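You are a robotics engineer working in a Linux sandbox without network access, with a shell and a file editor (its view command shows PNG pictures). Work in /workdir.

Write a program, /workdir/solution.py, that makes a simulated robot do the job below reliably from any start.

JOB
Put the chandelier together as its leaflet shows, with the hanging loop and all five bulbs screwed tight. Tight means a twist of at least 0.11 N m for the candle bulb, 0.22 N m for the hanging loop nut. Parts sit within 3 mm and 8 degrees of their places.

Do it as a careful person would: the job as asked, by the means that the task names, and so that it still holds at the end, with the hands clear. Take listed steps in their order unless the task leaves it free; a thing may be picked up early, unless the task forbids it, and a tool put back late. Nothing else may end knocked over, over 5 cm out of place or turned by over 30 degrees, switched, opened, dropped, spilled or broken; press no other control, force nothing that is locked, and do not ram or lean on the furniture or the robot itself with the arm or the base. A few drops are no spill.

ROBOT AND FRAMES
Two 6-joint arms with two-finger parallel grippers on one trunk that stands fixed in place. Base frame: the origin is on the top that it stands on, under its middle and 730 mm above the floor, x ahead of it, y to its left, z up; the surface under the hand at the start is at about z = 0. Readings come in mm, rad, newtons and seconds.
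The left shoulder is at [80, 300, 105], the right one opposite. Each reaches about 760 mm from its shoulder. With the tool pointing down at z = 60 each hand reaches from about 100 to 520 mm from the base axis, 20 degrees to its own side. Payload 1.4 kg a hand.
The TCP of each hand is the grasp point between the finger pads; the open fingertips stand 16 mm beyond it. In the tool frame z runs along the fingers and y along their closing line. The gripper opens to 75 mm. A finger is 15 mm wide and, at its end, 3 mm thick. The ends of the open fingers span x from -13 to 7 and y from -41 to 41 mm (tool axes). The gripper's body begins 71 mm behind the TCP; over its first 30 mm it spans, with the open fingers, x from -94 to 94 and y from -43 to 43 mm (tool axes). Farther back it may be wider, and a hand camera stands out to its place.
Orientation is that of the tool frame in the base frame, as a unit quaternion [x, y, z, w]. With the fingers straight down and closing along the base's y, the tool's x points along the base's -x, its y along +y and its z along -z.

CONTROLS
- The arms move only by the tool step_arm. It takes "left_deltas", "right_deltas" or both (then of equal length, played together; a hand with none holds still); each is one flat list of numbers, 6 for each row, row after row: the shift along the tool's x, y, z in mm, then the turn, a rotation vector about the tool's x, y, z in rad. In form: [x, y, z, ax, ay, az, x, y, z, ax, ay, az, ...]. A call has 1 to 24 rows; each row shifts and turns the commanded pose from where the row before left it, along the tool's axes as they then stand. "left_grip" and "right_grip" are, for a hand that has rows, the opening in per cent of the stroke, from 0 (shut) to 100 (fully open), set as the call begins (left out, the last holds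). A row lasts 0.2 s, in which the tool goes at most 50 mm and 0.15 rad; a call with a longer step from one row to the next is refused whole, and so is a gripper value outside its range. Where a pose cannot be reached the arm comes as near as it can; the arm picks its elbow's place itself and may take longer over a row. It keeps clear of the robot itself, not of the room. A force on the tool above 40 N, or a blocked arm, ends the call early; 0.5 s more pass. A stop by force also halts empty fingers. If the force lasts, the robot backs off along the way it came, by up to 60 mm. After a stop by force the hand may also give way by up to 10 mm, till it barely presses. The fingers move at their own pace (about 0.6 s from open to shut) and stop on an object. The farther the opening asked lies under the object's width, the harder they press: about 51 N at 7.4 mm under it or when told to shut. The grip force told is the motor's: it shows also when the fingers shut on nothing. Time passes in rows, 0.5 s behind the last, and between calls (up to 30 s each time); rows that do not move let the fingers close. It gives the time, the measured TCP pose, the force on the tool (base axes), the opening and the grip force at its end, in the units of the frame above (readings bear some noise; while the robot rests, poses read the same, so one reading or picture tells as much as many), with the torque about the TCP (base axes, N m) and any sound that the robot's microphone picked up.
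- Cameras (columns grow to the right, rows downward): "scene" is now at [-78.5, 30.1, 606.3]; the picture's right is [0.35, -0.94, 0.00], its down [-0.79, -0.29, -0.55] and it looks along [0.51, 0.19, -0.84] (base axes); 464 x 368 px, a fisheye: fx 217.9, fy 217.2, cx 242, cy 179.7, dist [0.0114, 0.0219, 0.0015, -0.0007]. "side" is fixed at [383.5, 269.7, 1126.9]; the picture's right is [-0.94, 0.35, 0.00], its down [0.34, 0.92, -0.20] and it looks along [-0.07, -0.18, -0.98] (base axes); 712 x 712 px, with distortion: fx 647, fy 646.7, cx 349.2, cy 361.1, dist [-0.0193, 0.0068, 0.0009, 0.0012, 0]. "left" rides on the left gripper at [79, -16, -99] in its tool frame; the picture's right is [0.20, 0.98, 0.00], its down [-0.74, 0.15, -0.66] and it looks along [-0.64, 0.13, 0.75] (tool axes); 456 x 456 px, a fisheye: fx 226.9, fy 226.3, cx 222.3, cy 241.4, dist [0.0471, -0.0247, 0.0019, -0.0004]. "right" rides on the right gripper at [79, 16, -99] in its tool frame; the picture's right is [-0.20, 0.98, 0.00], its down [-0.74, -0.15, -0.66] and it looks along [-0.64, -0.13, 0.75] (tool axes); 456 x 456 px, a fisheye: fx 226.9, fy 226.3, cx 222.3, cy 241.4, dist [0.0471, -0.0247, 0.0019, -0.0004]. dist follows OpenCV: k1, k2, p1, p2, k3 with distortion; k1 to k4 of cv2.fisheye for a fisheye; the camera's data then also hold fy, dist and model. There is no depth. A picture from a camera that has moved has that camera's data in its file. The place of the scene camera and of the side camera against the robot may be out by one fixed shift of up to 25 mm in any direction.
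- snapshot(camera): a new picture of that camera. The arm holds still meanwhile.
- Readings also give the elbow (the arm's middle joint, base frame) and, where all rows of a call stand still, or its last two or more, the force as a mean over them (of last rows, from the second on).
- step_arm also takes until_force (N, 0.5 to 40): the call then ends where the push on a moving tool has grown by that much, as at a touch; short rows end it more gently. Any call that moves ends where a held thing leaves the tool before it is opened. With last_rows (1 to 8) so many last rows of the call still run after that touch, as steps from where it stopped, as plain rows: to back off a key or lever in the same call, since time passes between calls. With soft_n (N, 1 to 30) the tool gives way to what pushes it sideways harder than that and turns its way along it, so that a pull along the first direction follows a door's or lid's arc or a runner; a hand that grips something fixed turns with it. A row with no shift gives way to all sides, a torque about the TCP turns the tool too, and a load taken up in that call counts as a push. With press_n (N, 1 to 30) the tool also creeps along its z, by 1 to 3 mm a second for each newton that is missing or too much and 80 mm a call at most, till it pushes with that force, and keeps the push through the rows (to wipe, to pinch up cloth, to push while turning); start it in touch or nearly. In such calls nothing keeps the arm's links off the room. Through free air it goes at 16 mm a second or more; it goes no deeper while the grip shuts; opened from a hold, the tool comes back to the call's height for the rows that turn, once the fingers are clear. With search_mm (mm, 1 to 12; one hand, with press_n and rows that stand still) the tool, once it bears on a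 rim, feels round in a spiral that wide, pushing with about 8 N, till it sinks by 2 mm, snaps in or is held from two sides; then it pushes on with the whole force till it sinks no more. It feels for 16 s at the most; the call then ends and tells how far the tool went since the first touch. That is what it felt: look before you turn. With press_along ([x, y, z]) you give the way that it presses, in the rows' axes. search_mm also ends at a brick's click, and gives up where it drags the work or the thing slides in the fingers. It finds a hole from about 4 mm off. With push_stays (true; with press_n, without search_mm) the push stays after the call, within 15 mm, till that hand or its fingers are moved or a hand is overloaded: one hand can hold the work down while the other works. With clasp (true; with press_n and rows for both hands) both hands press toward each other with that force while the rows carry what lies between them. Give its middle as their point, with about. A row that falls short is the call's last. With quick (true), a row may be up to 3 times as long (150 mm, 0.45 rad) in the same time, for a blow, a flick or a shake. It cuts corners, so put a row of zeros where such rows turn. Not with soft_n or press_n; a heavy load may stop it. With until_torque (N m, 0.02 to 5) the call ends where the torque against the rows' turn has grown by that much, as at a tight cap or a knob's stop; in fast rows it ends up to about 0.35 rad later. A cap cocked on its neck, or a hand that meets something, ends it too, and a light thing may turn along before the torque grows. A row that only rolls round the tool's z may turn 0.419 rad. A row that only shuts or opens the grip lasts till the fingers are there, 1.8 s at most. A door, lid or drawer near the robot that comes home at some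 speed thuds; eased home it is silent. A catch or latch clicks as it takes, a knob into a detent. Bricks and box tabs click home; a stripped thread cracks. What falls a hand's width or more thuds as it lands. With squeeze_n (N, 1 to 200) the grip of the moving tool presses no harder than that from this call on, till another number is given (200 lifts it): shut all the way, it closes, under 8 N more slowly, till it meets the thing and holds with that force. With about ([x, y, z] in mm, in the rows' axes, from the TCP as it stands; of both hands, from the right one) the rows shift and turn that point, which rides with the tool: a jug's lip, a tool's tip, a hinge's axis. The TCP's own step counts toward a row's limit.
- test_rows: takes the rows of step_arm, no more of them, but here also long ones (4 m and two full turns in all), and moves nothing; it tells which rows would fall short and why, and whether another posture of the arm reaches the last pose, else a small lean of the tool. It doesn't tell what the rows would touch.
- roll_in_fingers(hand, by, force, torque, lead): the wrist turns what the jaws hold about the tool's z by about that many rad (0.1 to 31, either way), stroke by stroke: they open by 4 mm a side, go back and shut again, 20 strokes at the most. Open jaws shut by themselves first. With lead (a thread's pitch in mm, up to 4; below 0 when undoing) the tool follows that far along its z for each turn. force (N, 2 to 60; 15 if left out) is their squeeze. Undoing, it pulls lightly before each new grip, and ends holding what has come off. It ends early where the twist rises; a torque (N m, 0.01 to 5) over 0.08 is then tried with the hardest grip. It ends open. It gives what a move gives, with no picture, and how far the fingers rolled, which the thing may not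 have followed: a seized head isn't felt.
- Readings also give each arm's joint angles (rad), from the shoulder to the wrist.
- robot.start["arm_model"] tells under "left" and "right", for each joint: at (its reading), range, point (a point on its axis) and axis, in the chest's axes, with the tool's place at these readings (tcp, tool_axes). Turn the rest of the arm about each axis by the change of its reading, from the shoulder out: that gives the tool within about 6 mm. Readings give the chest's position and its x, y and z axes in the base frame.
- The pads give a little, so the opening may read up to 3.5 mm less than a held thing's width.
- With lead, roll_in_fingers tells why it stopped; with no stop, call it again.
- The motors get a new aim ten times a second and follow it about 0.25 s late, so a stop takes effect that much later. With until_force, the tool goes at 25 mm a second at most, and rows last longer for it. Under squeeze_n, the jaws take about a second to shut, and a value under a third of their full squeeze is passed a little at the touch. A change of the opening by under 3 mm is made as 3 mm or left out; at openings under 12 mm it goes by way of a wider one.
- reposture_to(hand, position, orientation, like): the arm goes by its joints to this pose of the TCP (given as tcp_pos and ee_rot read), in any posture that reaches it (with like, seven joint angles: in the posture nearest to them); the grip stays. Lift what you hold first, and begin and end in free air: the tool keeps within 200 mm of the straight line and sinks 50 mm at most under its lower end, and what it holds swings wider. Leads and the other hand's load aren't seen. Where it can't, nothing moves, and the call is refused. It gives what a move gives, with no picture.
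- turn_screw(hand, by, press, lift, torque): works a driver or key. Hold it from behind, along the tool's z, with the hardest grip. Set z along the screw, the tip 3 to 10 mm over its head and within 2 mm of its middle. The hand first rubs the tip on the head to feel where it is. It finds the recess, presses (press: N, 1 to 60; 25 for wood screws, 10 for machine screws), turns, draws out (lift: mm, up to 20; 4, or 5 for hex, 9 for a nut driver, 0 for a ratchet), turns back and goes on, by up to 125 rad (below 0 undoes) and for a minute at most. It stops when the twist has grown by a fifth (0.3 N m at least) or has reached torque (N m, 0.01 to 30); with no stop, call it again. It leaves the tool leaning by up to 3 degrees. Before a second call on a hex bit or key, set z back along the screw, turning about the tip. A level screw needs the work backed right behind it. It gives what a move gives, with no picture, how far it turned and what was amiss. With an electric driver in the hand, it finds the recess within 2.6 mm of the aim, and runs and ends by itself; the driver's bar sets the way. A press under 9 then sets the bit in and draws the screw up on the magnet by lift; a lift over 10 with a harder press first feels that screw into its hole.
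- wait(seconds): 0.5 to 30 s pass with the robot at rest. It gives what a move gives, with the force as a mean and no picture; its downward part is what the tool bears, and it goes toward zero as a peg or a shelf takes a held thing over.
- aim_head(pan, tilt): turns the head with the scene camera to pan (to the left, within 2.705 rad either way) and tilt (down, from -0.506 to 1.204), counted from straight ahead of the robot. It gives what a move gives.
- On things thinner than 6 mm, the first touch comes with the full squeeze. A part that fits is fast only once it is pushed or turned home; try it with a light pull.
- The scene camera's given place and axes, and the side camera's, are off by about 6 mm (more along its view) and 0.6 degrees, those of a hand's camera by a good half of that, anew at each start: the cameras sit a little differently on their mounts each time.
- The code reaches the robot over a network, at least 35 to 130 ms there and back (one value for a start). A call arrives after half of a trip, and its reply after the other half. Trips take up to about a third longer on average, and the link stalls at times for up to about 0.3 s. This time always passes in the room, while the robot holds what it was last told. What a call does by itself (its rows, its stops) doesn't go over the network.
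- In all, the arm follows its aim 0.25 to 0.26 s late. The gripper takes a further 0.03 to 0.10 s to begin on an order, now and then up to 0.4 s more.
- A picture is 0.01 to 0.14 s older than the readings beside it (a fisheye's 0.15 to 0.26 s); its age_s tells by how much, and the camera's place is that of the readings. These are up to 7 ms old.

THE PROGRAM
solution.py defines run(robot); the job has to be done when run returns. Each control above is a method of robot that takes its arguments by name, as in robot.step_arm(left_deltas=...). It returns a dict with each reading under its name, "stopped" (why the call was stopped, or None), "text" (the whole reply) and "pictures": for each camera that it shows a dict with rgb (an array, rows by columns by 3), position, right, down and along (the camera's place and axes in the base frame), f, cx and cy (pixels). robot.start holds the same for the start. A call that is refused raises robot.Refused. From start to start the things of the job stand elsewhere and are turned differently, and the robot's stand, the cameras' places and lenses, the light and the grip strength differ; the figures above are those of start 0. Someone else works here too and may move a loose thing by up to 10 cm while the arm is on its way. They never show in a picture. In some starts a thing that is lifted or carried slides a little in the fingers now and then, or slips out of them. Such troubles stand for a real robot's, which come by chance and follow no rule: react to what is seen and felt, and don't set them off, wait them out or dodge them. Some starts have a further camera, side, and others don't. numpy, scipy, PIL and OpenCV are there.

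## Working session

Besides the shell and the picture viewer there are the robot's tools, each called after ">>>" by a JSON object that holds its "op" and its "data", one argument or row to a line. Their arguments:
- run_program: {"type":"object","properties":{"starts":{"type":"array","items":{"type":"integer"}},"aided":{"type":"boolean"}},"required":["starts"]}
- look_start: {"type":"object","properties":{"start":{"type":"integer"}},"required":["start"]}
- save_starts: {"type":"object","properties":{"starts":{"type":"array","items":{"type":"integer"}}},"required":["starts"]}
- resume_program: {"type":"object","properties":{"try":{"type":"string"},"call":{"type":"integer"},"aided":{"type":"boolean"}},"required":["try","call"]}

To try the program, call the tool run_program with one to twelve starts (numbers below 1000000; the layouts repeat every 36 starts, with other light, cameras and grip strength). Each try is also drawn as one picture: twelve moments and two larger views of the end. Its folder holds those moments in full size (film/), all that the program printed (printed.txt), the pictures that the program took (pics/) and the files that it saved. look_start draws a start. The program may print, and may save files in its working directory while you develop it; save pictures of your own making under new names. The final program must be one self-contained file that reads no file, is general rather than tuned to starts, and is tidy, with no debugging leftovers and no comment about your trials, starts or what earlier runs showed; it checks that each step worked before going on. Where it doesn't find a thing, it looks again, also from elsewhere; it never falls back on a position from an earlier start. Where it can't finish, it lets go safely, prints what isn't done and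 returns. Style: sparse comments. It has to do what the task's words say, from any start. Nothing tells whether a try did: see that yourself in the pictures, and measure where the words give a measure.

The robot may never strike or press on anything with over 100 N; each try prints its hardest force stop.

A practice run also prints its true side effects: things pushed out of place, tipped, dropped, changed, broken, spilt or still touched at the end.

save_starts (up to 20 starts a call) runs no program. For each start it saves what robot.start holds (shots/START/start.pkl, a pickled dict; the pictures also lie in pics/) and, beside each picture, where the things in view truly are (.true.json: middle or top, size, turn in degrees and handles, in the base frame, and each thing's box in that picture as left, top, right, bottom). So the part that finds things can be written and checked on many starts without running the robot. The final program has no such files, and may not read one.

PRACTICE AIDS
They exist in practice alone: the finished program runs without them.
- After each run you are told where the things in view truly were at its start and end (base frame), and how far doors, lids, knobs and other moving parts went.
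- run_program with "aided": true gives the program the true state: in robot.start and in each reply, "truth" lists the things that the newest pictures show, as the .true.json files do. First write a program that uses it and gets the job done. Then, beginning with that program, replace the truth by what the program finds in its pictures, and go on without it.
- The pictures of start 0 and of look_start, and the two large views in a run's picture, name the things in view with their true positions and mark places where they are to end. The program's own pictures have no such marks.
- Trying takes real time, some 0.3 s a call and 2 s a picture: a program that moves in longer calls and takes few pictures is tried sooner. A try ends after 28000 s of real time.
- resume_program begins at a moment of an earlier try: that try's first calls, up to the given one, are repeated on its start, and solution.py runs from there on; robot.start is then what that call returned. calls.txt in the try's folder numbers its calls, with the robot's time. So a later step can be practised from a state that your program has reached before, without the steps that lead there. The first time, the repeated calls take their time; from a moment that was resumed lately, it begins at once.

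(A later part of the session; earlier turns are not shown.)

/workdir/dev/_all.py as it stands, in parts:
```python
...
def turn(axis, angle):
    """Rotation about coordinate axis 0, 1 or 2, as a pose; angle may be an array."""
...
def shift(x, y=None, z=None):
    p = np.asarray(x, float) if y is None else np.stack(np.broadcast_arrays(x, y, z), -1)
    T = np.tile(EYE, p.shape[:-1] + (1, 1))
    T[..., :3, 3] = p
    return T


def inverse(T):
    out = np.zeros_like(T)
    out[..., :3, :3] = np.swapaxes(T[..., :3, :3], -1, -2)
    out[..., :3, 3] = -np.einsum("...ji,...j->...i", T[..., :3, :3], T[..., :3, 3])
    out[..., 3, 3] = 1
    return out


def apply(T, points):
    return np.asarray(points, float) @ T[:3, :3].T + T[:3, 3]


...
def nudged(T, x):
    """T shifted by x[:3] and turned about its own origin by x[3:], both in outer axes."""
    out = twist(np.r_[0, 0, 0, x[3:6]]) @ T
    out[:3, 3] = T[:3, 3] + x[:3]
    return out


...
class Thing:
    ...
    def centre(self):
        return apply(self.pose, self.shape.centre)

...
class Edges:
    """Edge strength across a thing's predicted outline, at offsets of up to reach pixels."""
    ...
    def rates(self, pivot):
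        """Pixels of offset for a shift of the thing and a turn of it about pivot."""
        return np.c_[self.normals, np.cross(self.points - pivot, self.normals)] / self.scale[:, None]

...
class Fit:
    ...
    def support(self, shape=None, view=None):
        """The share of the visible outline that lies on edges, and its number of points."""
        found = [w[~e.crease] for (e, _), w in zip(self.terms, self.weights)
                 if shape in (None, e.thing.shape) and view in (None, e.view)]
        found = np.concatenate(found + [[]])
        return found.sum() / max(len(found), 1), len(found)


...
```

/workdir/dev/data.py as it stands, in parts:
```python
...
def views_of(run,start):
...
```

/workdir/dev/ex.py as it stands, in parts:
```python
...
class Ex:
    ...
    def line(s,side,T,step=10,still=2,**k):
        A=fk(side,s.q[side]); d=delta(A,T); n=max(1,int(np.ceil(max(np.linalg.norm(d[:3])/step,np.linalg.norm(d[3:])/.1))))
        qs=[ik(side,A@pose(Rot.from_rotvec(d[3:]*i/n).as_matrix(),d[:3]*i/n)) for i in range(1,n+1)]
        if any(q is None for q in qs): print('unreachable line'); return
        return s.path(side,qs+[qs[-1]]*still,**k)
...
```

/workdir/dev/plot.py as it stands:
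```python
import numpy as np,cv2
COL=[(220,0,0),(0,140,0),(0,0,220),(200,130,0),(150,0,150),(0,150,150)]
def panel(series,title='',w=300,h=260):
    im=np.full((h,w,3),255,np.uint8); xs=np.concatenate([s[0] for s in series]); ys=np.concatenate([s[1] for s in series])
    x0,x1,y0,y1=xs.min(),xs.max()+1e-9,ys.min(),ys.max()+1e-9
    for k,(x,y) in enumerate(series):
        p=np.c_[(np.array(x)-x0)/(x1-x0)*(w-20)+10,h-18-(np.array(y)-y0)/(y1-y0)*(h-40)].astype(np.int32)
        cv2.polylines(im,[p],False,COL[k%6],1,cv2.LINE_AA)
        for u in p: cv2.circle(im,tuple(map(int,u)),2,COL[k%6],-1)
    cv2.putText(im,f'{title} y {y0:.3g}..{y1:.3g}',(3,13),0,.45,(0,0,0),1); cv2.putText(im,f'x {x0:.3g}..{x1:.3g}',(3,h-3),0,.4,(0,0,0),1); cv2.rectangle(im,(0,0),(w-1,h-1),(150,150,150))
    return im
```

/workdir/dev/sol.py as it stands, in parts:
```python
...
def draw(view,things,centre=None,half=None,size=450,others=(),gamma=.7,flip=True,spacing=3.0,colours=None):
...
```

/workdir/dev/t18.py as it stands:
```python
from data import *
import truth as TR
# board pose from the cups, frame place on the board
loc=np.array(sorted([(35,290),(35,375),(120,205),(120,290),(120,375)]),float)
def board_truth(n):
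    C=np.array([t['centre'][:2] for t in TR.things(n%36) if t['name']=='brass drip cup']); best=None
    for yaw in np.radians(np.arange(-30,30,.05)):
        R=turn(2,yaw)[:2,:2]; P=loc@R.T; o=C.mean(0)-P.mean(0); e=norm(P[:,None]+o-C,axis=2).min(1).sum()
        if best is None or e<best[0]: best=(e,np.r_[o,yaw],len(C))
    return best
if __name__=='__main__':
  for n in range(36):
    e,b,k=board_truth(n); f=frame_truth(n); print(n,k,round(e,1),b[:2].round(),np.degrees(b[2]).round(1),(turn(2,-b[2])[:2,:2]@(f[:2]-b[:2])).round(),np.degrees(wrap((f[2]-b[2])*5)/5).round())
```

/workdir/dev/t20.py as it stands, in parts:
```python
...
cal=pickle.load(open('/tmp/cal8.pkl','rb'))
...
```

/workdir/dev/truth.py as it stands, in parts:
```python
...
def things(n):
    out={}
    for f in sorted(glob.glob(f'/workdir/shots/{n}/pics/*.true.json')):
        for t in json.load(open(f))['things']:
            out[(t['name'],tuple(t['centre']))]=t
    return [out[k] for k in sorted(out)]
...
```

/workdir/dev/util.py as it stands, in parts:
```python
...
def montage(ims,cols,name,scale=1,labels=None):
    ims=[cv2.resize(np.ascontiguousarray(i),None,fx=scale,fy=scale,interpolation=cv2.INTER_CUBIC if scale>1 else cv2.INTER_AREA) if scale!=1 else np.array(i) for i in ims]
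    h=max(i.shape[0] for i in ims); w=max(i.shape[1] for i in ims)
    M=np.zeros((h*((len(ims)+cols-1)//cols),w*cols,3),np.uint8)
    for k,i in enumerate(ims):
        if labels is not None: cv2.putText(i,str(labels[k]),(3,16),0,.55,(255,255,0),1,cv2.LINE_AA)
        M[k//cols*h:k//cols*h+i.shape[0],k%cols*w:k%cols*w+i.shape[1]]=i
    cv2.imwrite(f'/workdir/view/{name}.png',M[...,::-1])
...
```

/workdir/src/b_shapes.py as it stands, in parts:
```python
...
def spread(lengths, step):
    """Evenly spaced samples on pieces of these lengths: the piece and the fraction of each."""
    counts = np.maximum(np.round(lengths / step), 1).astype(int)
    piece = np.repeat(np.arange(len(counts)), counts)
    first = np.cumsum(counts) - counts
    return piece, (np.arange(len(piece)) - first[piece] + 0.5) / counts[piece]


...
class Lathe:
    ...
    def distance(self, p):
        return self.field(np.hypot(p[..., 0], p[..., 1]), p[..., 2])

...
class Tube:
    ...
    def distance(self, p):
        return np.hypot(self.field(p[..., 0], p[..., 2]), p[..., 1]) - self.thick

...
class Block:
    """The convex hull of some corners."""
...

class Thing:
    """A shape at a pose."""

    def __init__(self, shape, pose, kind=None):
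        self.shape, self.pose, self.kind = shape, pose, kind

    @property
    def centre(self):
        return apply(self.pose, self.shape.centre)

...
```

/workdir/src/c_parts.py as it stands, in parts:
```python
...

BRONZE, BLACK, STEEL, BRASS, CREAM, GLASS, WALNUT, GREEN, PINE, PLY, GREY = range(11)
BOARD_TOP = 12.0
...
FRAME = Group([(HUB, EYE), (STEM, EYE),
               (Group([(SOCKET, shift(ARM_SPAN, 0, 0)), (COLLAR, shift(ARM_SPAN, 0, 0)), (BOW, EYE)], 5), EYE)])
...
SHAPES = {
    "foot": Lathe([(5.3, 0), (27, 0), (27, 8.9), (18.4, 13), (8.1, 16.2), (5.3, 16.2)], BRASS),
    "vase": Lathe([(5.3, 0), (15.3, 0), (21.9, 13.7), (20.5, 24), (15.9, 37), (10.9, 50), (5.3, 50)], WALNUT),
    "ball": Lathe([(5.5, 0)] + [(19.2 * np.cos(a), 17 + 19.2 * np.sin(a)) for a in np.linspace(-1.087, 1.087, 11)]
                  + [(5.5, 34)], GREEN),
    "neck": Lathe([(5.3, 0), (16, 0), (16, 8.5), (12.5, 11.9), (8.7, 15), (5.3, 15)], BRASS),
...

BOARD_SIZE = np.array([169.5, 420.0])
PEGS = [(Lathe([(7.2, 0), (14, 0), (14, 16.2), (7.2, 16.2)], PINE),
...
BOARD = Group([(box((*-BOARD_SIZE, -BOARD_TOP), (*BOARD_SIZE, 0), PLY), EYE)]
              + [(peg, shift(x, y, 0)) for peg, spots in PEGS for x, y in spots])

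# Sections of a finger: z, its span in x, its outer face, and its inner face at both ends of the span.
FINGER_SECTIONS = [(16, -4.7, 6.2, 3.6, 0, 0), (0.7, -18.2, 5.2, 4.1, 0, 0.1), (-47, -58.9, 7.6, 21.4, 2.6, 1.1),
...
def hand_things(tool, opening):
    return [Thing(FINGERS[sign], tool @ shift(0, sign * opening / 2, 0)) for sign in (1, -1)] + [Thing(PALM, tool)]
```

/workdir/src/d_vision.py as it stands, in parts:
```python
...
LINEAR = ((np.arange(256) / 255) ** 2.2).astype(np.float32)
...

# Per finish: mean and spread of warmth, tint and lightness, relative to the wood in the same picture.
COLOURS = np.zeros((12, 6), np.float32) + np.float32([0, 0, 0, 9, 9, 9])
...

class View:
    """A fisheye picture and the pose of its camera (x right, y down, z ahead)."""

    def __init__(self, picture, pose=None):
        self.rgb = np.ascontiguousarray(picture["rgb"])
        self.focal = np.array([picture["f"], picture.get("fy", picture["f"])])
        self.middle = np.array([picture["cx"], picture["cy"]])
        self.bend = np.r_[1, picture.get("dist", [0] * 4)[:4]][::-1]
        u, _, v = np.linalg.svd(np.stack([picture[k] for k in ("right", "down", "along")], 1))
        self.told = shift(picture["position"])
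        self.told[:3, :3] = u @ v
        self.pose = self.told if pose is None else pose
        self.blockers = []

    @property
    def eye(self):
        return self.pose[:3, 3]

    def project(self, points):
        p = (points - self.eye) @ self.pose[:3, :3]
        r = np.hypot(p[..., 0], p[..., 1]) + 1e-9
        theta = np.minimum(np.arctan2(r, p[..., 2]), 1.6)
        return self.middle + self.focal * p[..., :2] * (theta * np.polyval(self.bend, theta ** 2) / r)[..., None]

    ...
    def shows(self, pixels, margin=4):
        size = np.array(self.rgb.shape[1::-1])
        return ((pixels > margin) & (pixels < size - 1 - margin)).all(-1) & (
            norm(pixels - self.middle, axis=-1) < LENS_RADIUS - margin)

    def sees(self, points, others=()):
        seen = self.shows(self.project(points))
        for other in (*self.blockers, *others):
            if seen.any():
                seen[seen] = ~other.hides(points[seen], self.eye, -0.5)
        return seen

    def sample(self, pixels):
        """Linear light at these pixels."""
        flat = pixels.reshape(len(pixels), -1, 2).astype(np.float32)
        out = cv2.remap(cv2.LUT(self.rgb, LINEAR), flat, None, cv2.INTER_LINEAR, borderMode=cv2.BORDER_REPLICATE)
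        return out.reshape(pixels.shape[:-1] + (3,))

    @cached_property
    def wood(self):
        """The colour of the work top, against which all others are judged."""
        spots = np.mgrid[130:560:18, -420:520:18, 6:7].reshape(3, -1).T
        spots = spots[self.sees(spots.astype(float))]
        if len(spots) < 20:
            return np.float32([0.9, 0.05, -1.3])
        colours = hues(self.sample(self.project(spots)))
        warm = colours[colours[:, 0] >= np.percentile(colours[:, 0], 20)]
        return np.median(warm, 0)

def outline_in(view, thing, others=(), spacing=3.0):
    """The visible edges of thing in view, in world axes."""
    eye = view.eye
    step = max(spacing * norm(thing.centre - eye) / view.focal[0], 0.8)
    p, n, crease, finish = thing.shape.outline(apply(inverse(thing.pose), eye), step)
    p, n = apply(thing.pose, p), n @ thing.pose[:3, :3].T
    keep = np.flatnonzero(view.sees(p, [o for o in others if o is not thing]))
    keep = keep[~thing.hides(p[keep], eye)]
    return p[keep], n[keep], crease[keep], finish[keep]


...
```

View /workdir/view/a.png

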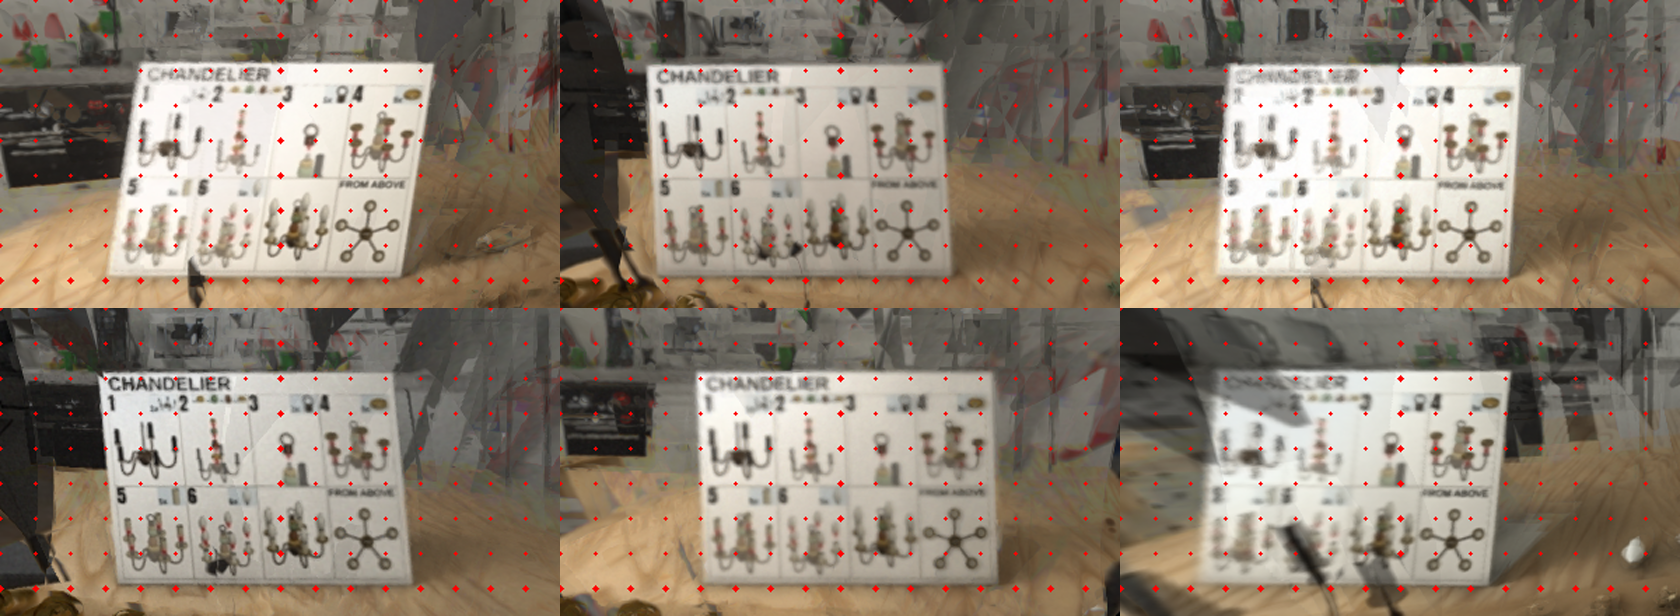

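```bash
cd /workdir && python3 - <<'EOF'
s=open('src/d_vision.py').read()
a=s.index('# Per finish'); b=s.index('class View')
s=s[:a]+'''# Per finish: mean and spread of warmth, tint and lightness, relative to the wood of the work top.
COLOURS = np.float32([
    [-0.6, -0.11, -2.6, 0.45, 0.09, 0.6], [-1.2, -0.04, -2.6, 0.3, 0.06, 0.55], [-0.85, -0.01, -0.5, 0.25, 0.04, 0.7],
    [0.85, 0.23, -1.1, 0.38, 0.1, 0.8], [-0.57, 0.05, 0.1, 0.15, 0.035, 1.05], [-0.88, 0.02, 1.1, 0.1, 0.025, 0.6],
    [0.4, -0.15, -1.3, 0.22, 0.045, 0.6], [-0.8, 0.42, -0.1, 0.15, 0.07, 0.75], [-0.19, 0.03, 0.5, 0.14, 0.03, 0.75],
    [0, 0, -0.1, 0.15, 0.03, 0.7], [-1.33, 0, -1.7, 0.2, 0.04, 0.6], [-0.95, 0.01, 1.2, 0.22, 0.04, 0.6]])
COMMON = np.float32([1, 1, 0.3, 1, 1, 1, 1, 1, 1, 8, 1, 0.01])
USUAL_WOOD = np.float32([1.0, 0.01, -2.0])


def hues(linear):
    return np.log(linear + np.float32(0.003)) @ np.float32([[1, -0.6, 0], [0.12, 1, 1], [-1, -0.4, 0]])


def misfit_of(colour, finish):
    """Squared distance of colours from a finish, in units of its spread."""
    return (((colour - COLOURS[finish, ..., :3]) / COLOURS[finish, ..., 3:]) ** 2).sum(-1)


'''+s[b:]
s=s.replace("        self.blockers = []\n","        self.blockers, self.wood = [], USUAL_WOOD\n")
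a=s.index('    @cached_property\n    def wood'); b=s.index('def outline_in')
s=s[:a]+'''    def wood_colour(self):
        """The colour of the work top, if enough of it shows."""
        spots = np.mgrid[200:520:18, -300:380:18, 6:7].reshape(3, -1).T.astype(float)
        spots = spots[self.sees(spots) & (norm(spots - self.eye, axis=1) < 600)]
        if len(spots) < 100:
            return None
        colours = hues(self.sample(self.project(spots)))
        return np.median(colours[colours[:, 0] >= np.percentile(colours[:, 0], 20)], 0)

    @cached_property
    def chances(self):
        """For each finish, how likely each pixel is to show it (0 to 255)."""
        colour = hues(cv2.GaussianBlur(cv2.LUT(self.rgb, LINEAR), (0, 0), 0.8)) - self.wood
        odds = np.array([COMMON[f] / COLOURS[f, 3:].prod() * (1 + misfit_of(colour, f) / 10) ** -6.5
                         for f in range(len(COLOURS))])
        return (255 * odds / (odds.sum(0) + 0.1)).astype(np.uint8)

    def chance(self, finishes):
        return self.chances[list(finishes)].sum(0, dtype=np.float32) / 255


'''+s[b:]
open('src/d_vision.py','w').write(s)
s=open('src/c_parts.py').read()
s=s.replace("PINE, PLY, GREY = range(11)","PINE, PLY, GREY, PAPER = range(12)")
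s=s.replace("# Sections of a finger",'''LEAFLET = Block([(x, y, z) for y in (-210, 210) for x, z in ((0, 0), (0, 5), (150, 265), (158, 262), (200, 0))], PAPER)

# Sections of a finger''')
s=s.replace("BOARD_SIZE =",'''COUNTS = {"foot": 1, "vase": 1, "ball": 1, "neck": 1, "loop": 1, "cup": 5, "sleeve": 5, "bulb": 5}
FINISHES = {"foot": [BRASS], "vase": [WALNUT], "ball": [GREEN], "neck": [BRASS], "loop": [BRONZE],
            "cup": [BRASS], "sleeve": [CREAM], "bulb": [GLASS]}

BOARD_SIZE =''')
open('src/c_parts.py','w').write(s)
EOF
cat > src/f_search.py <<'EOF'
# ---------------------------------------------------------------- finding things

CELL = 3.0
CORNER = np.array([-30.0, -720.0])
CELLS = (288, 480)
LEVELS = np.arange(6.0, 67, BOARD_TOP)
FLAT = turn(1, np.pi / 2)


def plan_points(z, stride=1):
    i, j = (np.mgrid[:CELLS[0]:stride, :CELLS[1]:stride] + (stride - 1) / 2) * CELL
    return np.stack([i + CORNER[0], j + CORNER[1], np.full(i.shape, z)], -1)


class Plan:
    """Level slices through the scene, on which the views vote with the colours they see."""

    def __init__(self, views, levels, others=()):
        self.views, self.levels, self.maps, self.cache = views, levels, [], {}
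        middle = plan_points(np.mean(levels), 6)
        self.weights = []
        for view in views:
            near = norm(middle - view.eye, axis=-1)
            seen = near < 750
            seen[seen] = view.sees(middle[seen], others)
            weight = cv2.erode(seen * (view.eye[2] / near * 300 / near) ** 2, np.ones((2, 2)))
            self.weights.append(cv2.resize(weight.astype(np.float32), CELLS[::-1]))
            self.maps.append([view.project(plan_points(z, 4)).astype(np.float32) for z in levels])

    def slices(self, finishes):
        key = tuple(finishes)
        if key not in self.cache:
            total = np.zeros((len(self.levels), *CELLS), np.float32)
            for view, weight, maps in zip(self.views, self.weights, self.maps):
                chance = view.chance(finishes)
                for layer, pixels in zip(total, maps):
                    layer += weight * cv2.remap(chance, cv2.resize(pixels, CELLS[::-1]), None, cv2.INTER_LINEAR)
            self.cache[key] = total / (sum(self.weights) + 0.05)
        return self.cache[key]

    def vote(self, shape, finishes, attitude, yaws, band=(5, 13)):
        """How well the shape, so posed and turned by the best of yaws, fits at each cell; and that yaw."""
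        n = int((shape.radius + norm(apply(attitude, shape.centre)[:2]) + band[1]) / CELL)
        grid = np.mgrid[-n:n + 1, -n:n + 1, :1].transpose(3, 1, 2, 0) * CELL
        d = shape.distance(apply(inverse(attitude), grid + self.levels[:, None, None, None] * UP))
        inside, around = d < 1.5, (d > band[0]) & (d < band[1])
        kernels = (inside / max(inside.sum(), 1) - around / around.sum()).astype(np.float32)
        best, which = np.full(CELLS, -1, np.float32), np.zeros(CELLS, np.float32)
        for yaw in yaws:
            spin = cv2.getRotationMatrix2D((n, n), np.degrees(yaw), 1)
            score = sum(cv2.filter2D(layer, -1, cv2.warpAffine(k, spin, k.shape), borderType=cv2.BORDER_CONSTANT)
                        for layer, k in zip(self.slices(finishes), kernels) if k.any())
            which[score > best] = yaw
            best = np.maximum(best, score)
        return best, which

    def best_place(self, shape, finishes, z, yaws, allowed=True, band=(5, 13)):
        score, yaw = self.vote(shape, finishes, shift(0, 0, z), yaws, band)
        cell = np.unravel_index((score * allowed).argmax(), CELLS)
        return np.r_[CORNER + np.multiply(cell, CELL), yaw[cell]]


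def attitudes(kind):
    """The ways a part can rest on a level top, each with the headings worth trying."""
    shape, round_about = SHAPES[kind], np.arange(16) * np.pi / 8
    lying = {"vase": 1.87, "ball": 1.571, "sleeve": 1.571, "bulb": 1.6, "loop": 1.84}
    out = [] if kind == "bulb" else [(EYE, round_about[:8] if kind == "loop" else [0])]
    if kind in lying:
        spin = turn(2, np.pi / 2)
        out.append((turn(1, lying[kind]), round_about[:1 if kind == "ball" else 8 if kind == "sleeve" else 16]))
    poses = [shift(-(T[:3, :3] @ shape.centre) * [1, 1, 0] - UP * apply(T, SKINS[kind])[:, 2].min()) @ T for T, _ in out]
    return [(T, yaws) for T, (_, yaws) in zip(poses, out)]


def on_board(board, points, margin=0.0):
    return (abs(apply(inverse(board.pose), points)[..., :2]) < BOARD_SIZE + margin).all(-1)


def peaks(score, least, count):
    top = (score >= cv2.dilate(score, np.ones((9, 9)))) & (score > least)
    cells = np.argwhere(top)[np.argsort(-score[top])]
    return [tuple(c) for c in cells[:count]]


def candidates(plan, board, kind, allowed, count):
    """Likely poses of parts of one kind: for each spot, one pose per attitude, the best first."""
    high = on_board(board, plan_points(0))
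    scores, yaws, poses = [], [], []
    for T, headings in attitudes(kind):
        low, up = (plan.vote(SHAPES[kind], FINISHES[kind], shift(0, 0, z) @ T, headings) for z in (0, BOARD_TOP))
        scores.append(np.where(high, up[0], low[0]))
        yaws.append(np.where(high, up[1], low[1]))
        poses.append(T)
    out = []
    for i, j in peaks(np.max(scores, 0) * allowed, 0.1, count):
        found = []
        for score, yaw, T in zip(scores, yaws, poses):
            i0, j0 = max(i - 4, 0), max(j - 4, 0)
            window = score[i0:i + 5, j0:j + 5]
            cell = tuple(np.add(np.unravel_index(window.argmax(), window.shape), (i0, j0)))
            place = shift(*(CORNER + np.multiply(cell, CELL)), BOARD_TOP * high[cell])
            found.append((float(score[cell]), place @ turn(2, yaw[cell]) @ T))
        out.append(sorted(found, key=lambda f: -f[0]))
    return out
EOF
python3 - <<'EOF'
s=open('/workdir/src/b_shapes.py').read()
s=s.replace('''class Thing:
''','''def skin(shape, step=6.0):
    """Points spread over the surface of a turned shape or a group of them."""
    if isinstance(shape, Group):
        return np.vstack([apply(T, skin(s, step)) for s, T, _ in shape.members])
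    k, t = spread(norm(shape.steps, axis=1), 1.5 * step)
    rings = shape.line[k] + (t - 0.5 / np.bincount(k)[k])[:, None] * shape.steps[k]
    k, t = spread(2 * np.pi * rings[:, 0], step)
    return np.stack([rings[k, 0] * np.cos(2 * np.pi * t), rings[k, 0] * np.sin(2 * np.pi * t), rings[k, 1]], 1)


class Thing:
''')
open('/workdir/src/b_shapes.py','w').write(s)
s=open('/workdir/src/c_parts.py').read()
s=s.replace('COUNTS = {','SKINS = {kind: skin(shape) for kind, shape in SHAPES.items()}\nCOUNTS = {')
open('/workdir/src/c_parts.py','w').write(s)
EOF
cat > dev/t23.py <<'EOF'
from t20 import *
print({k:len(v) for k,v in SKINS.items()})
def calibrated(start):
    models,V=views_of(8,start); x,PS=cal[start]; V=V[:30]
    for v,(T,tool) in zip(V,PS): v.pose=T; v.blockers=hand_things(tool,75)
    for c in SIDES:
        w=np.median([w for w in (v.wood_colour() for v in V if v.side==c) if w is not None],0)
        for v in V:
            if v.side==c: v.wood=w
    return V,Thing(FRAME,shift(*x[72:74],12)@turn(2,x[74])),Thing(BOARD,shift(*x[75:77],12)@turn(2,x[77]))
if __name__=='__main__':
  ims=[]
  for start in map(int,sys.argv[1:]):
    V,fr,bd=calibrated(start); t=time.time()
    plan=Plan(V,LEVELS,[fr]); print(time.time()-t)
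    col={BRASS:(255,220,0),CREAM:(255,130,200),GLASS:(255,255,255),WALNUT:(255,40,0),GREEN:(0,255,0),PINE:(0,200,200),BRONZE:(60,60,255)}
    im=sum(plan.slices([f])[1:3].mean(0)[...,None]*np.array(c) for f,c in col.items()); print(time.time()-t)
    ims.append(np.clip(im*1.2,0,255).astype(np.uint8)[::-1,::-1])
  montage(ims,2,'a',2)
EOF
cd dev && python3 t23.py 0 2 7 14 22 1
```

```text
{'foot': 118, 'vase': 182, 'ball': 202, 'neck': 74, 'loop': 228, 'cup': 157, 'sleeve': 168, 'bulb': 146}
1.0955324172973633
5.112106561660767
0.9232780933380127
4.43297004699707
0.8823361396789551
4.487922430038452
0.8321821689605713
4.743217706680298
1.2251148223876953
5.643280267715454
0.8462028503417969
4.634922742843628
```

View /workdir/view/a.png

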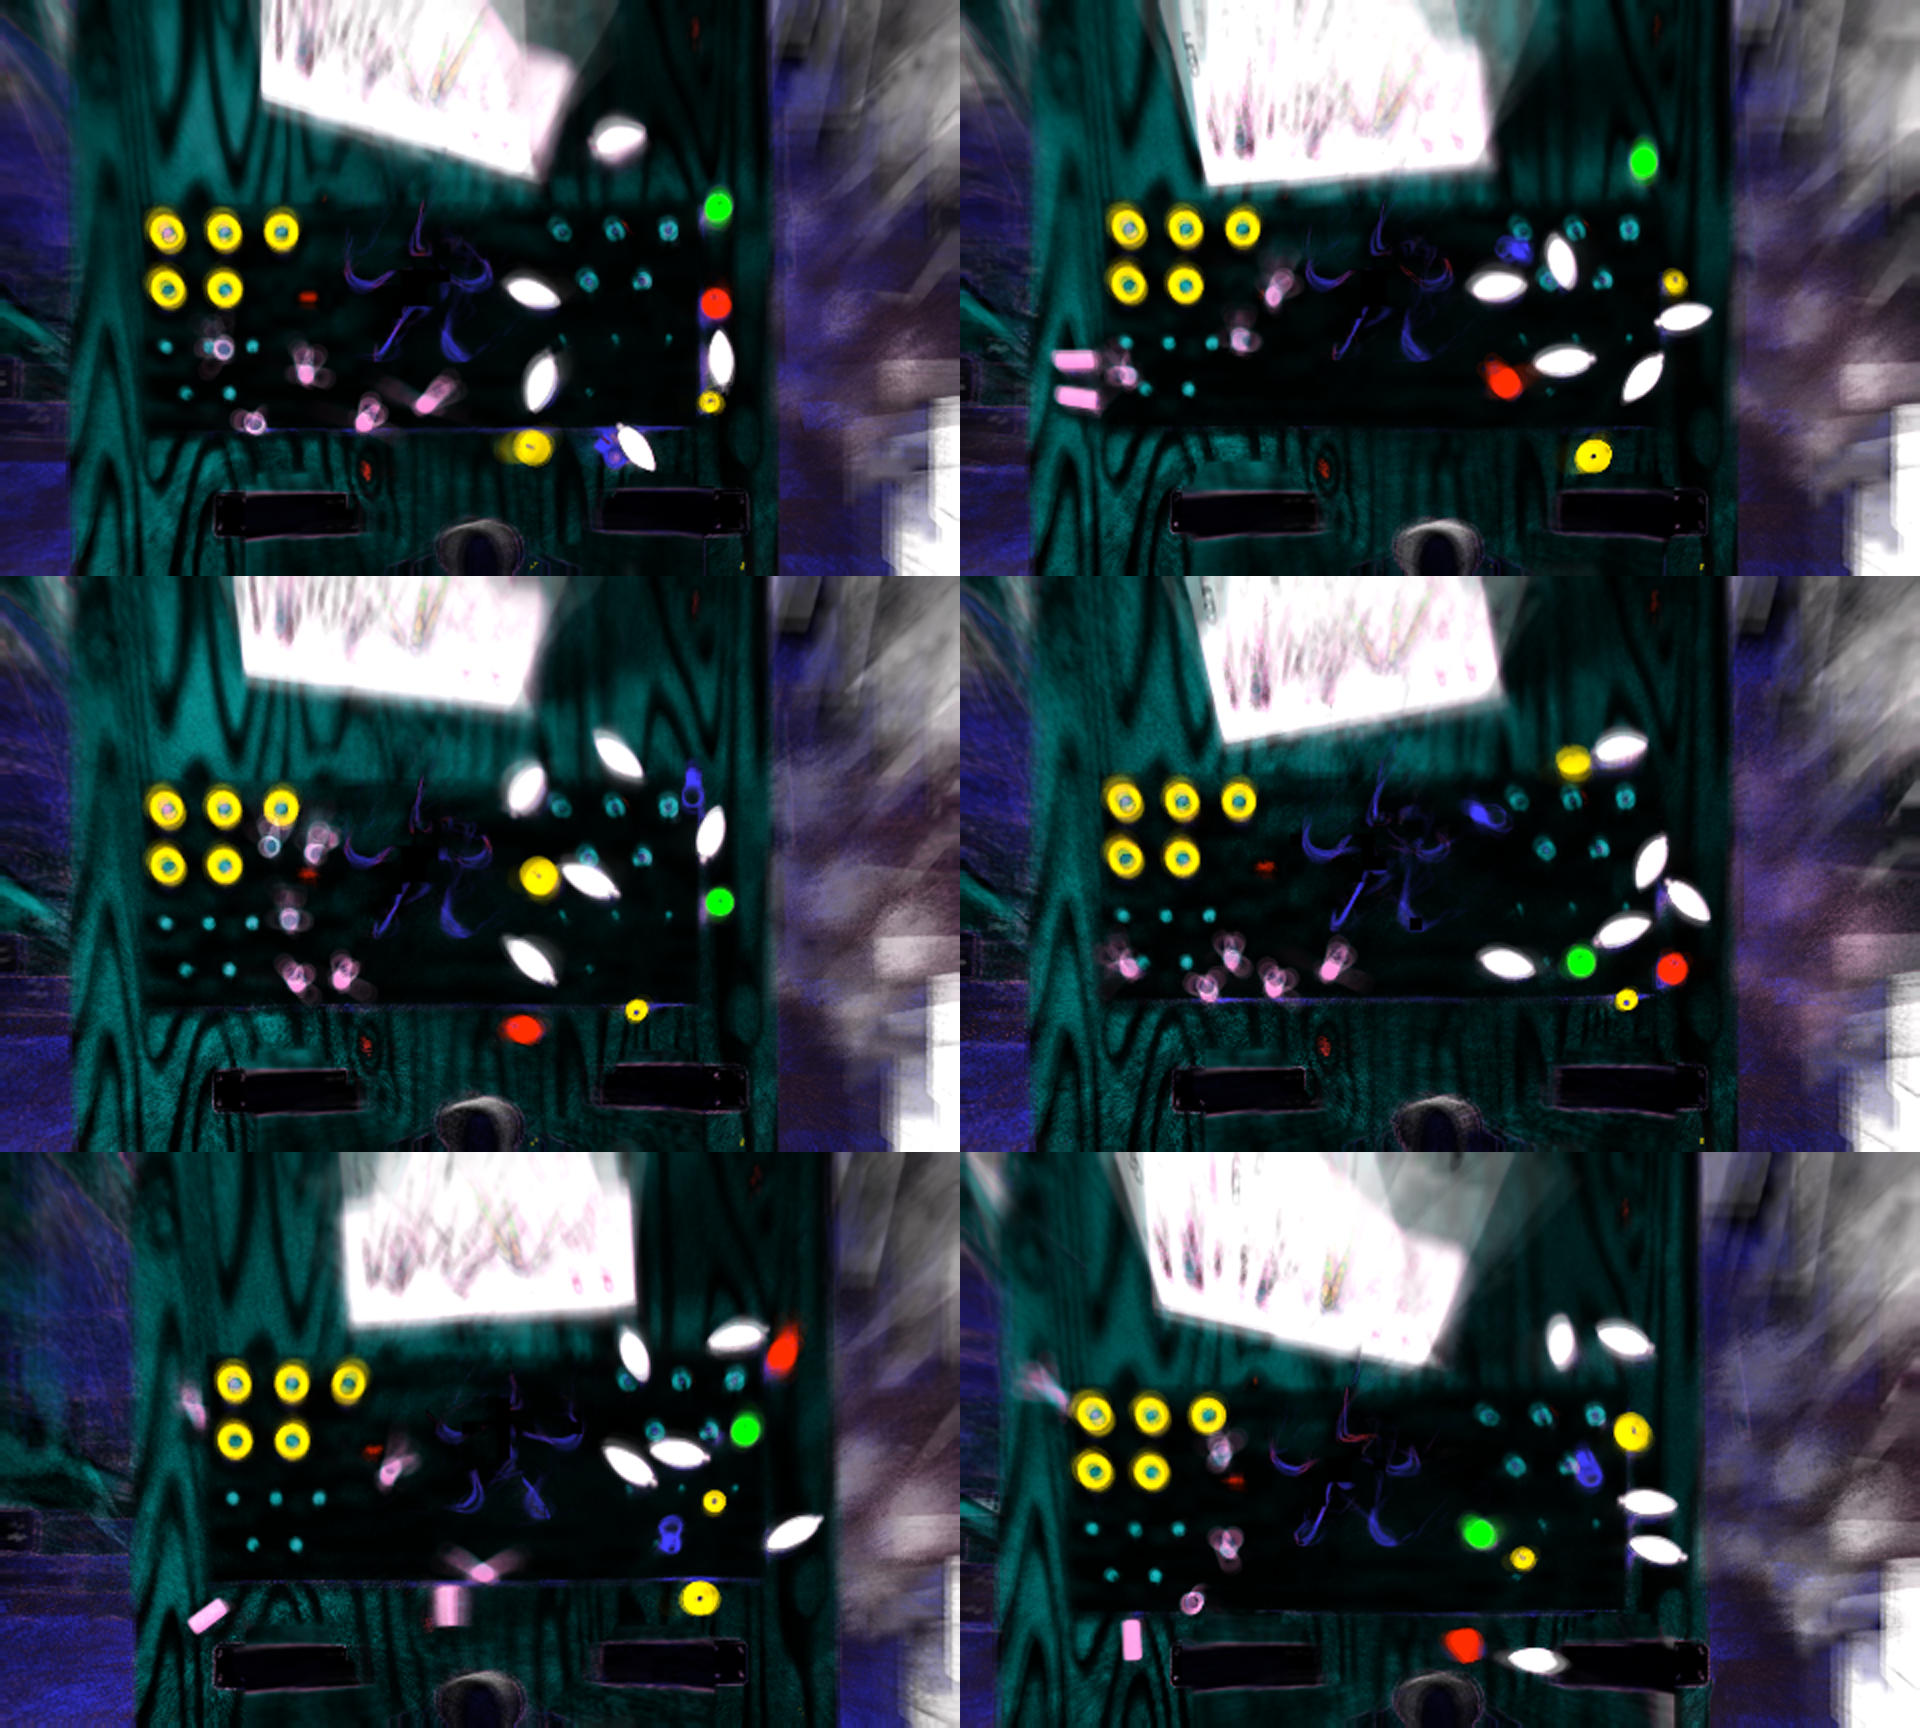

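```bash
cd /workdir && cat >> src/f_search.py <<'EOF'


def freedom(kind, pose, mm, rad):
    """Covariance of a part's pose; a turn about its own axis matters only for the loop."""
    axis = np.outer(pose[:3, 2], pose[:3, 2])
    cov = np.zeros((6, 6))
    cov[:3, :3] = np.diag(np.ones(3) * mm) ** 2
    cov[3:, 3:] = rad ** 2 * (np.eye(3) - (0 if kind == "loop" else 0.999) * axis)
    return cov


def moved(thing, pose, x):
    """The pose after a shift and a turn about the thing's centre."""
    middle = shift(thing.shape.centre)
    return nudged(pose @ middle, x) @ inverse(middle)


def fit_thing(thing, views, others, cov, reach):
    start = thing.pose

    def terms_at(x, reach, spacing):
        thing.pose = moved(thing, start, x)
        edges = [Edges(view, thing, reach, others, spacing) for view in views]
        return [(e, e.rates(thing.centre)) for e in edges]

    fit = Fit(terms_at, cov, reach, 0.5)
    thing.pose = moved(thing, start, fit.x)
    return fit


def coloured(thing, views, others=()):
    """The share of a part that shows its own colour."""
    points, shares = apply(thing.pose, SKINS[thing.kind][::2]), []
    for view in views:
        pixels = view.project(points[view.sees(points, [o for o in others if o is not thing])]).round().astype(int)
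        shares += list(view.chances[FINISHES[thing.kind][0], pixels[:, 1], pixels[:, 0]] / 255)
    return np.mean(shares) if shares else 0.0


def nearest_views(views, point, others, count):
    probes = point + np.r_[np.eye(3), -np.eye(3)] * 12
    share = np.array([v.sees(probes, others).mean() / norm(v.eye - point) for v in views])
    return [views[i] for i in np.argsort(-share)[:count] if share[i] > 0]


def overlap(a, b):
    return -min(b.distance(apply(a.pose, SKINS[a.kind])).min(), norm(a.centre - b.centre) - 18)


def find_parts(views, board, wanted, known):
    """Finds up to the wanted number of each kind, beside the known things."""
    plan = Plan(views, LEVELS, [t for t in known if t is not board])
    wood = cv2.blur(plan.slices([PLY, PINE])[0], (25, 25)) > 0.25
    guesses = []
    for kind, count in wanted.items():
        for spot in candidates(plan, board, kind, wood, count + 2 + 5 * (kind in ("foot", "neck"))):
            poses = [T for score, T in spot if score > 0.7 * spot[0][0]]
            guesses.append((spot[0][0], kind, poses))
    if "cup" in wanted:
        guesses += [(2, "cup", [board.pose @ shift(x, y, 8)]) for x, y in PEGS[3][1]]
    found, sure = [], []
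    for _, kind, poses in sorted(guesses, key=lambda g: -g[0]):
        first = Thing(SHAPES[kind], poses[0], kind)
        taken = any(norm(first.centre - t.centre) < 20 for t in sure + [t for t in known if t.kind in SHAPES])
        if taken or sum(t.kind == kind for t in sure) >= wanted[kind]:
            continue
        others = [t for t in known if t is not board] + sure
        score, part = best_fit(kind, poses, nearest_views(views, first.centre, others, 4), others)
        print(kind, round(_, 2), len(poses), round(score, 2), part.centre.round(), part.axis.round(2))
        if score > 0.2:
            found.append((score, part))
        if score > 0.42 and kind not in ("foot", "neck"):
            sure.append(part)
    out = []
    for _, part in sorted(found, key=lambda f: -f[0]):
        if sum(t.kind == part.kind for t in out) < wanted[part.kind] and all(overlap(part, t) < 4 for t in out):
            out.append(part)
    return out


def best_fit(kind, poses, views, others):
    results = []
    for pose in poses:
        part = Thing(SHAPES[kind], pose, kind)
        for mm, rad, reach in ((4, 0.2, 7), (1.5, 0.1, 2.5)):
            fit = fit_thing(part, views, others, freedom(kind, part.pose, mm, rad), reach)
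        results.append((fit.support()[0] * np.sqrt(coloured(part, views, others)), part))
    return max(results, key=lambda r: r[0])
EOF
cat > dev/t24.py <<'EOF'
from t23 import *
def report(start,parts):
    for t in TR.things(start%36):
        k=NAMES.get(t['name'])
        if k is None: continue
        c=[p for p in parts if p.kind==k]
        if not c: print('   MISSING',k); continue
        p=min(c,key=lambda p:norm(p.centre-t['centre'])); e=p.centre-t['centre']; tl=np.degrees(np.arccos(p.axis[2]))
        if norm(e)>2.2 or min(abs(tl-t['tilt']),abs(180-tl-t['tilt']) if k in('ball','sleeve') else 99)>3: print('   off',k,e.round(1),t['centre'],round(tl),t['tilt'])
    print('  counts',{k:n for k in COUNTS if (n:=sum(p.kind==k for p in parts))!=COUNTS[k]})
if __name__=='__main__':
  ims=[]
  for start in map(int,sys.argv[1:]):
    V,fr,bd=calibrated(start); t=time.time(); V=[v for i,v in enumerate(V) if i%15 in (0,2,4,5,6,7,10,11,13)]
    lf=Thing(LEAFLET,EYE,'leaflet'); plan=Plan(V,np.array([8.,30]),[fr])
    x=plan.best_place(LEAFLET,[GLASS,CREAM],0,np.linspace(-.6,.6,25),plan_points(0)[...,0]>450); lf.pose=shift(*x[:2],0)@turn(2,x[2]); print('leaflet',x,time.time()-t)
    f=fit_thing(lf,nearest_views(V,lf.centre,[fr],3),[fr],np.diag([12,20,.1,1e-3,1e-3,.04])**2,12); print(lf.pose[:3,3],f.support(),time.time()-t)
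    parts=find_parts(V,bd,COUNTS,[fr,bd,lf]); print(start,time.time()-t); report(start,parts)
    ims+=[draw(V[i],parts+[lf],size=456,others=parts) for i in (3,9,12,13)]
  montage(ims,4,'a')
EOF
cd dev && python3 t24.py 0 22
```

```text
{'foot': 118, 'vase': 182, 'ball': 202, 'neck': 74, 'loop': 228, 'cup': 157, 'sleeve': 168, 'bulb': 146}
leaflet [633. 117.   0.] 3.307676076889038
[632.077 118.576  -0.003] (np.float64(0.24383802205740193), 444) 3.4703571796417236
cup 2 1 0.42 [398. 381.  26.] [0.04 0.   1.  ]
cup 2 1 0.42 [397. 465.  28.] [0.02 0.   1.  ]
cup 2 1 0.44 [484. 296.  27.] [0.03 0.01 1.  ]
cup 2 1 0.41 [483. 381.  27.] [0.02 0.01 1.  ]
cup 2 1 0.39 [482. 466.  28.] [ 0.01 -0.01  1.  ]
neck 0.72 1 0.5 [ 234. -348.    8.] [-0.    0.04  1.  ]
vase 0.68 2 0.55 [ 377. -356.   26.] [-0.01  0.    1.  ]
ball 0.66 2 0.57 [ 524. -360.   18.] [-0.04  0.    1.  ]
bulb 0.65 1 0.63 [ 293. -364.   17.] [0.98 0.08 0.19]
bulb 0.63 1 0.74 [ 162. -235.   17.] [-0.79 -0.61 -0.01]
foot 0.62 1 0.52 [164. -73.   9.] [ 0.02 -0.02  1.  ]
cup 0.61 1 0.31 [164. -72.   4.] [0.08 0.06 0.99]
bulb 0.55 1 0.69 [257. -96.  29.] [-0.93  0.36 -0.08]
bulb 0.54 1 0.62 [389. -82.  30.] [ 0.33  0.93 -0.15]
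cup 0.5 1 0.38 [483. 466.  27.] [ 0.   -0.01  1.  ]
bulb 0.49 1 0.62 [ 628. -208.   16.] [ 0.34 -0.94 -0.08]
cup 0.45 1 0.42 [398. 381.  26.] [ 0.04 -0.    1.  ]
cup 0.45 1 0.41 [483. 381.  27.] [0.01 0.01 1.  ]
foot 0.39 1 0.31 [487. 469.  24.] [0.2  0.06 0.98]
neck 0.39 1 0.24 [172. -64.   9.] [0.19 0.05 0.98]
foot 0.38 1 0.37 [486. 382.  31.] [0.05 0.04 1.  ]
sleeve 0.38 1 0.65 [200. 171.  40.] [-0.  0.  1.]
foot 0.37 1 0.3 [403. 381.  22.] [-0.03  0.13  0.99]
sleeve 0.37 1 0.54 [226.  80.  42.] [-0.    0.01  1.  ]
sleeve 0.36 1 0.59 [193. 334.  41.] [-0. -0.  1.]
loop 0.35 2 0.17 [ 168. -187.   19.] [ 0.05 -0.04  1.  ]
sleeve 0.31 1 0.57 [272. 259.  40.] [-0. -0.  1.]
foot 0.3 1 0.1 [ 234. -347.    7.] [-0.04 -0.06  1.  ]
sleeve 0.29 1 0.48 [307. 382.  41.] [0. 0. 1.]
neck 0.25 1 0.22 [507. 386.  22.] [0.16 0.08 0.98]
neck 0.24 1 0.19 [416. 480.  19.] [0.26 0.14 0.95]
neck 0.24 1 0.19 [509. 480.  19.] [0.09 0.15 0.98]
loop 0.23 2 0.05 [308.  43.  29.] [ 0.21 -0.07  0.97]
neck 0.21 1 0.12 [507. 292.  21.] [0.18 0.05 0.98]
neck 0.21 1 0.17 [418. 387.  19.] [0.22 0.11 0.97]
neck 0.2 1 0.17 [530. 482.   2.] [0.21 0.04 0.98]
loop 0.2 2 0.1 [305.  27.  36.] [-0.2   0.1   0.98]
foot 0.15 1 0.12 [528. 487.   1.] [-0.09 -0.07  0.99]
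cup 0.14 1 0.06 [ 216. -354.    6.] [-0.09 -0.06  0.99]
0 15.050675868988037
   off cup [-3.2  0.5  0.8] [400.0, 465.0, 27.0] 1 0
   off cup [-3.   1.1  1.2] [485.0, 465.0, 27.0] 0 0
   off sleeve [-2.6 -1.5  0.6] [196.0, 335.0, 40.0] 0 0
   off sleeve [-2.8 -0.7  0.8] [310.0, 383.0, 40.0] 0 0
  counts {'loop': 0}
leaflet [633. -18.   0.] 2.7597365379333496
[611.195 -21.68    0.03 ] (np.float64(0.5917389437206656), 447) 2.9176886081695557
cup 2 1 0.37 [399. 280.  27.] [ 0.06 -0.02  1.  ]
cup 2 1 0.39 [399. 365.  27.] [ 0.05 -0.    1.  ]
cup 2 1 0.33 [484. 195.  28.] [0.03 0.   1.  ]
cup 2 1 0.35 [485. 280.  27.] [ 0.01 -0.    1.  ]
cup 2 1 0.34 [484. 366.  28.] [ 0.01 -0.    1.  ]
vase 0.66 2 0.6 [ 531. -457.   26.] [0.02 0.02 1.  ]
cup 0.66 1 0.3 [ 163. -332.    8.] [ 0.07 -0.19  0.98]
bulb 0.65 1 0.51 [ 263. -474.   16.] [ 0.45 -0.89  0.04]
foot 0.63 1 0.52 [ 163. -332.    9.] [ 0.01 -0.02  1.  ]
ball 0.61 2 0.67 [ 411. -398.   31.] [-0.03  0.03  1.  ]
neck 0.6 1 0.51 [ 309. -353.   20.] [-0.02 -0.02  1.  ]
bulb 0.53 1 0.63 [ 525. -234.   29.] [ 0.9   0.36 -0.24]
bulb 0.52 1 0.56 [ 378. -301.   29.] [-0.14 -0.98 -0.1 ]
bulb 0.51 1 0.72 [ 358. -229.   29.] [0.55 0.83 0.12]
bulb 0.49 1 0.46 [ 559. -390.   16.] [-0.07  0.99 -0.1 ]
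cup 0.48 1 0.39 [485. 366.  27.] [ 0.   -0.01  1.  ]
cup 0.44 1 0.35 [486. 280.  26.] [ 0.01 -0.    1.  ]
sleeve 0.43 2 0.6 [137. 408.  12.] [-0.59  0.81 -0.  ]
cup 0.43 1 0.39 [399. 365.  26.] [ 0.05 -0.    1.  ]
sleeve 0.41 1 0.45 [153.  45.  12.] [ 1.   -0.    0.01]
cup 0.41 1 0.37 [400. 280.  26.] [ 0.06 -0.02  1.  ]
loop 0.41 2 0.15 [ 245. -290.   40.] [-0.01 -0.07  1.  ]
cup 0.39 1 0.33 [486. 194.  26.] [ 0.02 -0.    1.  ]
sleeve 0.37 1 0.42 [349. 136.  42.] [-0.01  0.01  1.  ]
foot 0.37 1 0.34 [401. 366.  30.] [ 0.12 -0.02  0.99]
foot 0.37 1 0.4 [487. 366.  31.] [ 0.05 -0.    1.  ]
foot 0.36 1 0.33 [402. 279.  29.] [0.15 0.02 0.99]
foot 0.36 1 0.35 [489. 280.  29.] [0.05 0.01 1.  ]
sleeve 0.36 1 0.53 [202.  -6.  41.] [0.   0.01 1.  ]
foot 0.34 1 0.32 [490. 191.  28.] [ 0.01 -0.06  1.  ]
neck 0.32 1 0.16 [ 175. -331.    7.] [ 0.08 -0.02  1.  ]
neck 0.31 1 0.2 [ 154. -341.    9.] [-0.16 -0.06  0.98]
sleeve 0.25 2 0.31 [442. 424.  30.] [0.02 0.01 1.  ]
neck 0.24 1 0.16 [508. 374.  21.] [0.05 0.1  0.99]
loop 0.23 2 0.13 [ 515. -439.   18.] [ 0.98 -0.   -0.21]
neck 0.22 1 0.13 [426. 274.  20.] [-0.08 -0.23  0.97]
neck 0.21 1 0.17 [417. 371.  16.] [-0.07  0.03  1.  ]
foot 0.21 1 0.09 [ 308. -353.   19.] [0.06 0.03 1.  ]
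neck 0.2 1 0.18 [511. 277.  19.] [ 0.11 -0.01  0.99]
loop 0.2 2 0.1 [314. -82.  33.] [-0.83 -0.54 -0.13]
neck 0.2 1 0.16 [466. 195.  22.] [ 0.17 -0.03  0.99]
foot 0.13 1 0.09 [532. 375.   6.] [0.29 0.13 0.95]
cup 0.12 1 0.04 [547. 375.  10.] [ 0.15 -0.02  0.99]
sleeve 0.1 1 0.07 [ 759. -236.   10.] [1.   0.01 0.1 ]
sleeve 0.1 1 0.39 [ 730. -214.   11.] [1.   0.07 0.04]
22 14.565429210662842
   off foot [ 3.  -1.2  0.7] [160.0, -331.0, 8.0] 1 0
   off neck [ 3.9 -0.2 -0.1] [305.0, -353.0, 20.0] 2 0
   off cup [-0.4 -0.4 -0.7] [400.0, 280.0, 27.0] 3 0
   off bulb [ 4.4 -0.6 -0.5] [259.0, -473.0, 17.0] 88 95
   off sleeve [-1.9 -2.1 -0.3] [139.0, 410.0, 12.0] 90 90
   off sleeve [ -94.7 -288.2   14. ] [444.0, 424.0, 28.0] 1 0
   off ball [4.  0.8 1.7] [407.0, -399.0, 29.0] 2 0
   off vase [5.2 1.1 0.7] [526.0, -458.0, 25.0] 1 0
  counts {'loop': 0}
```

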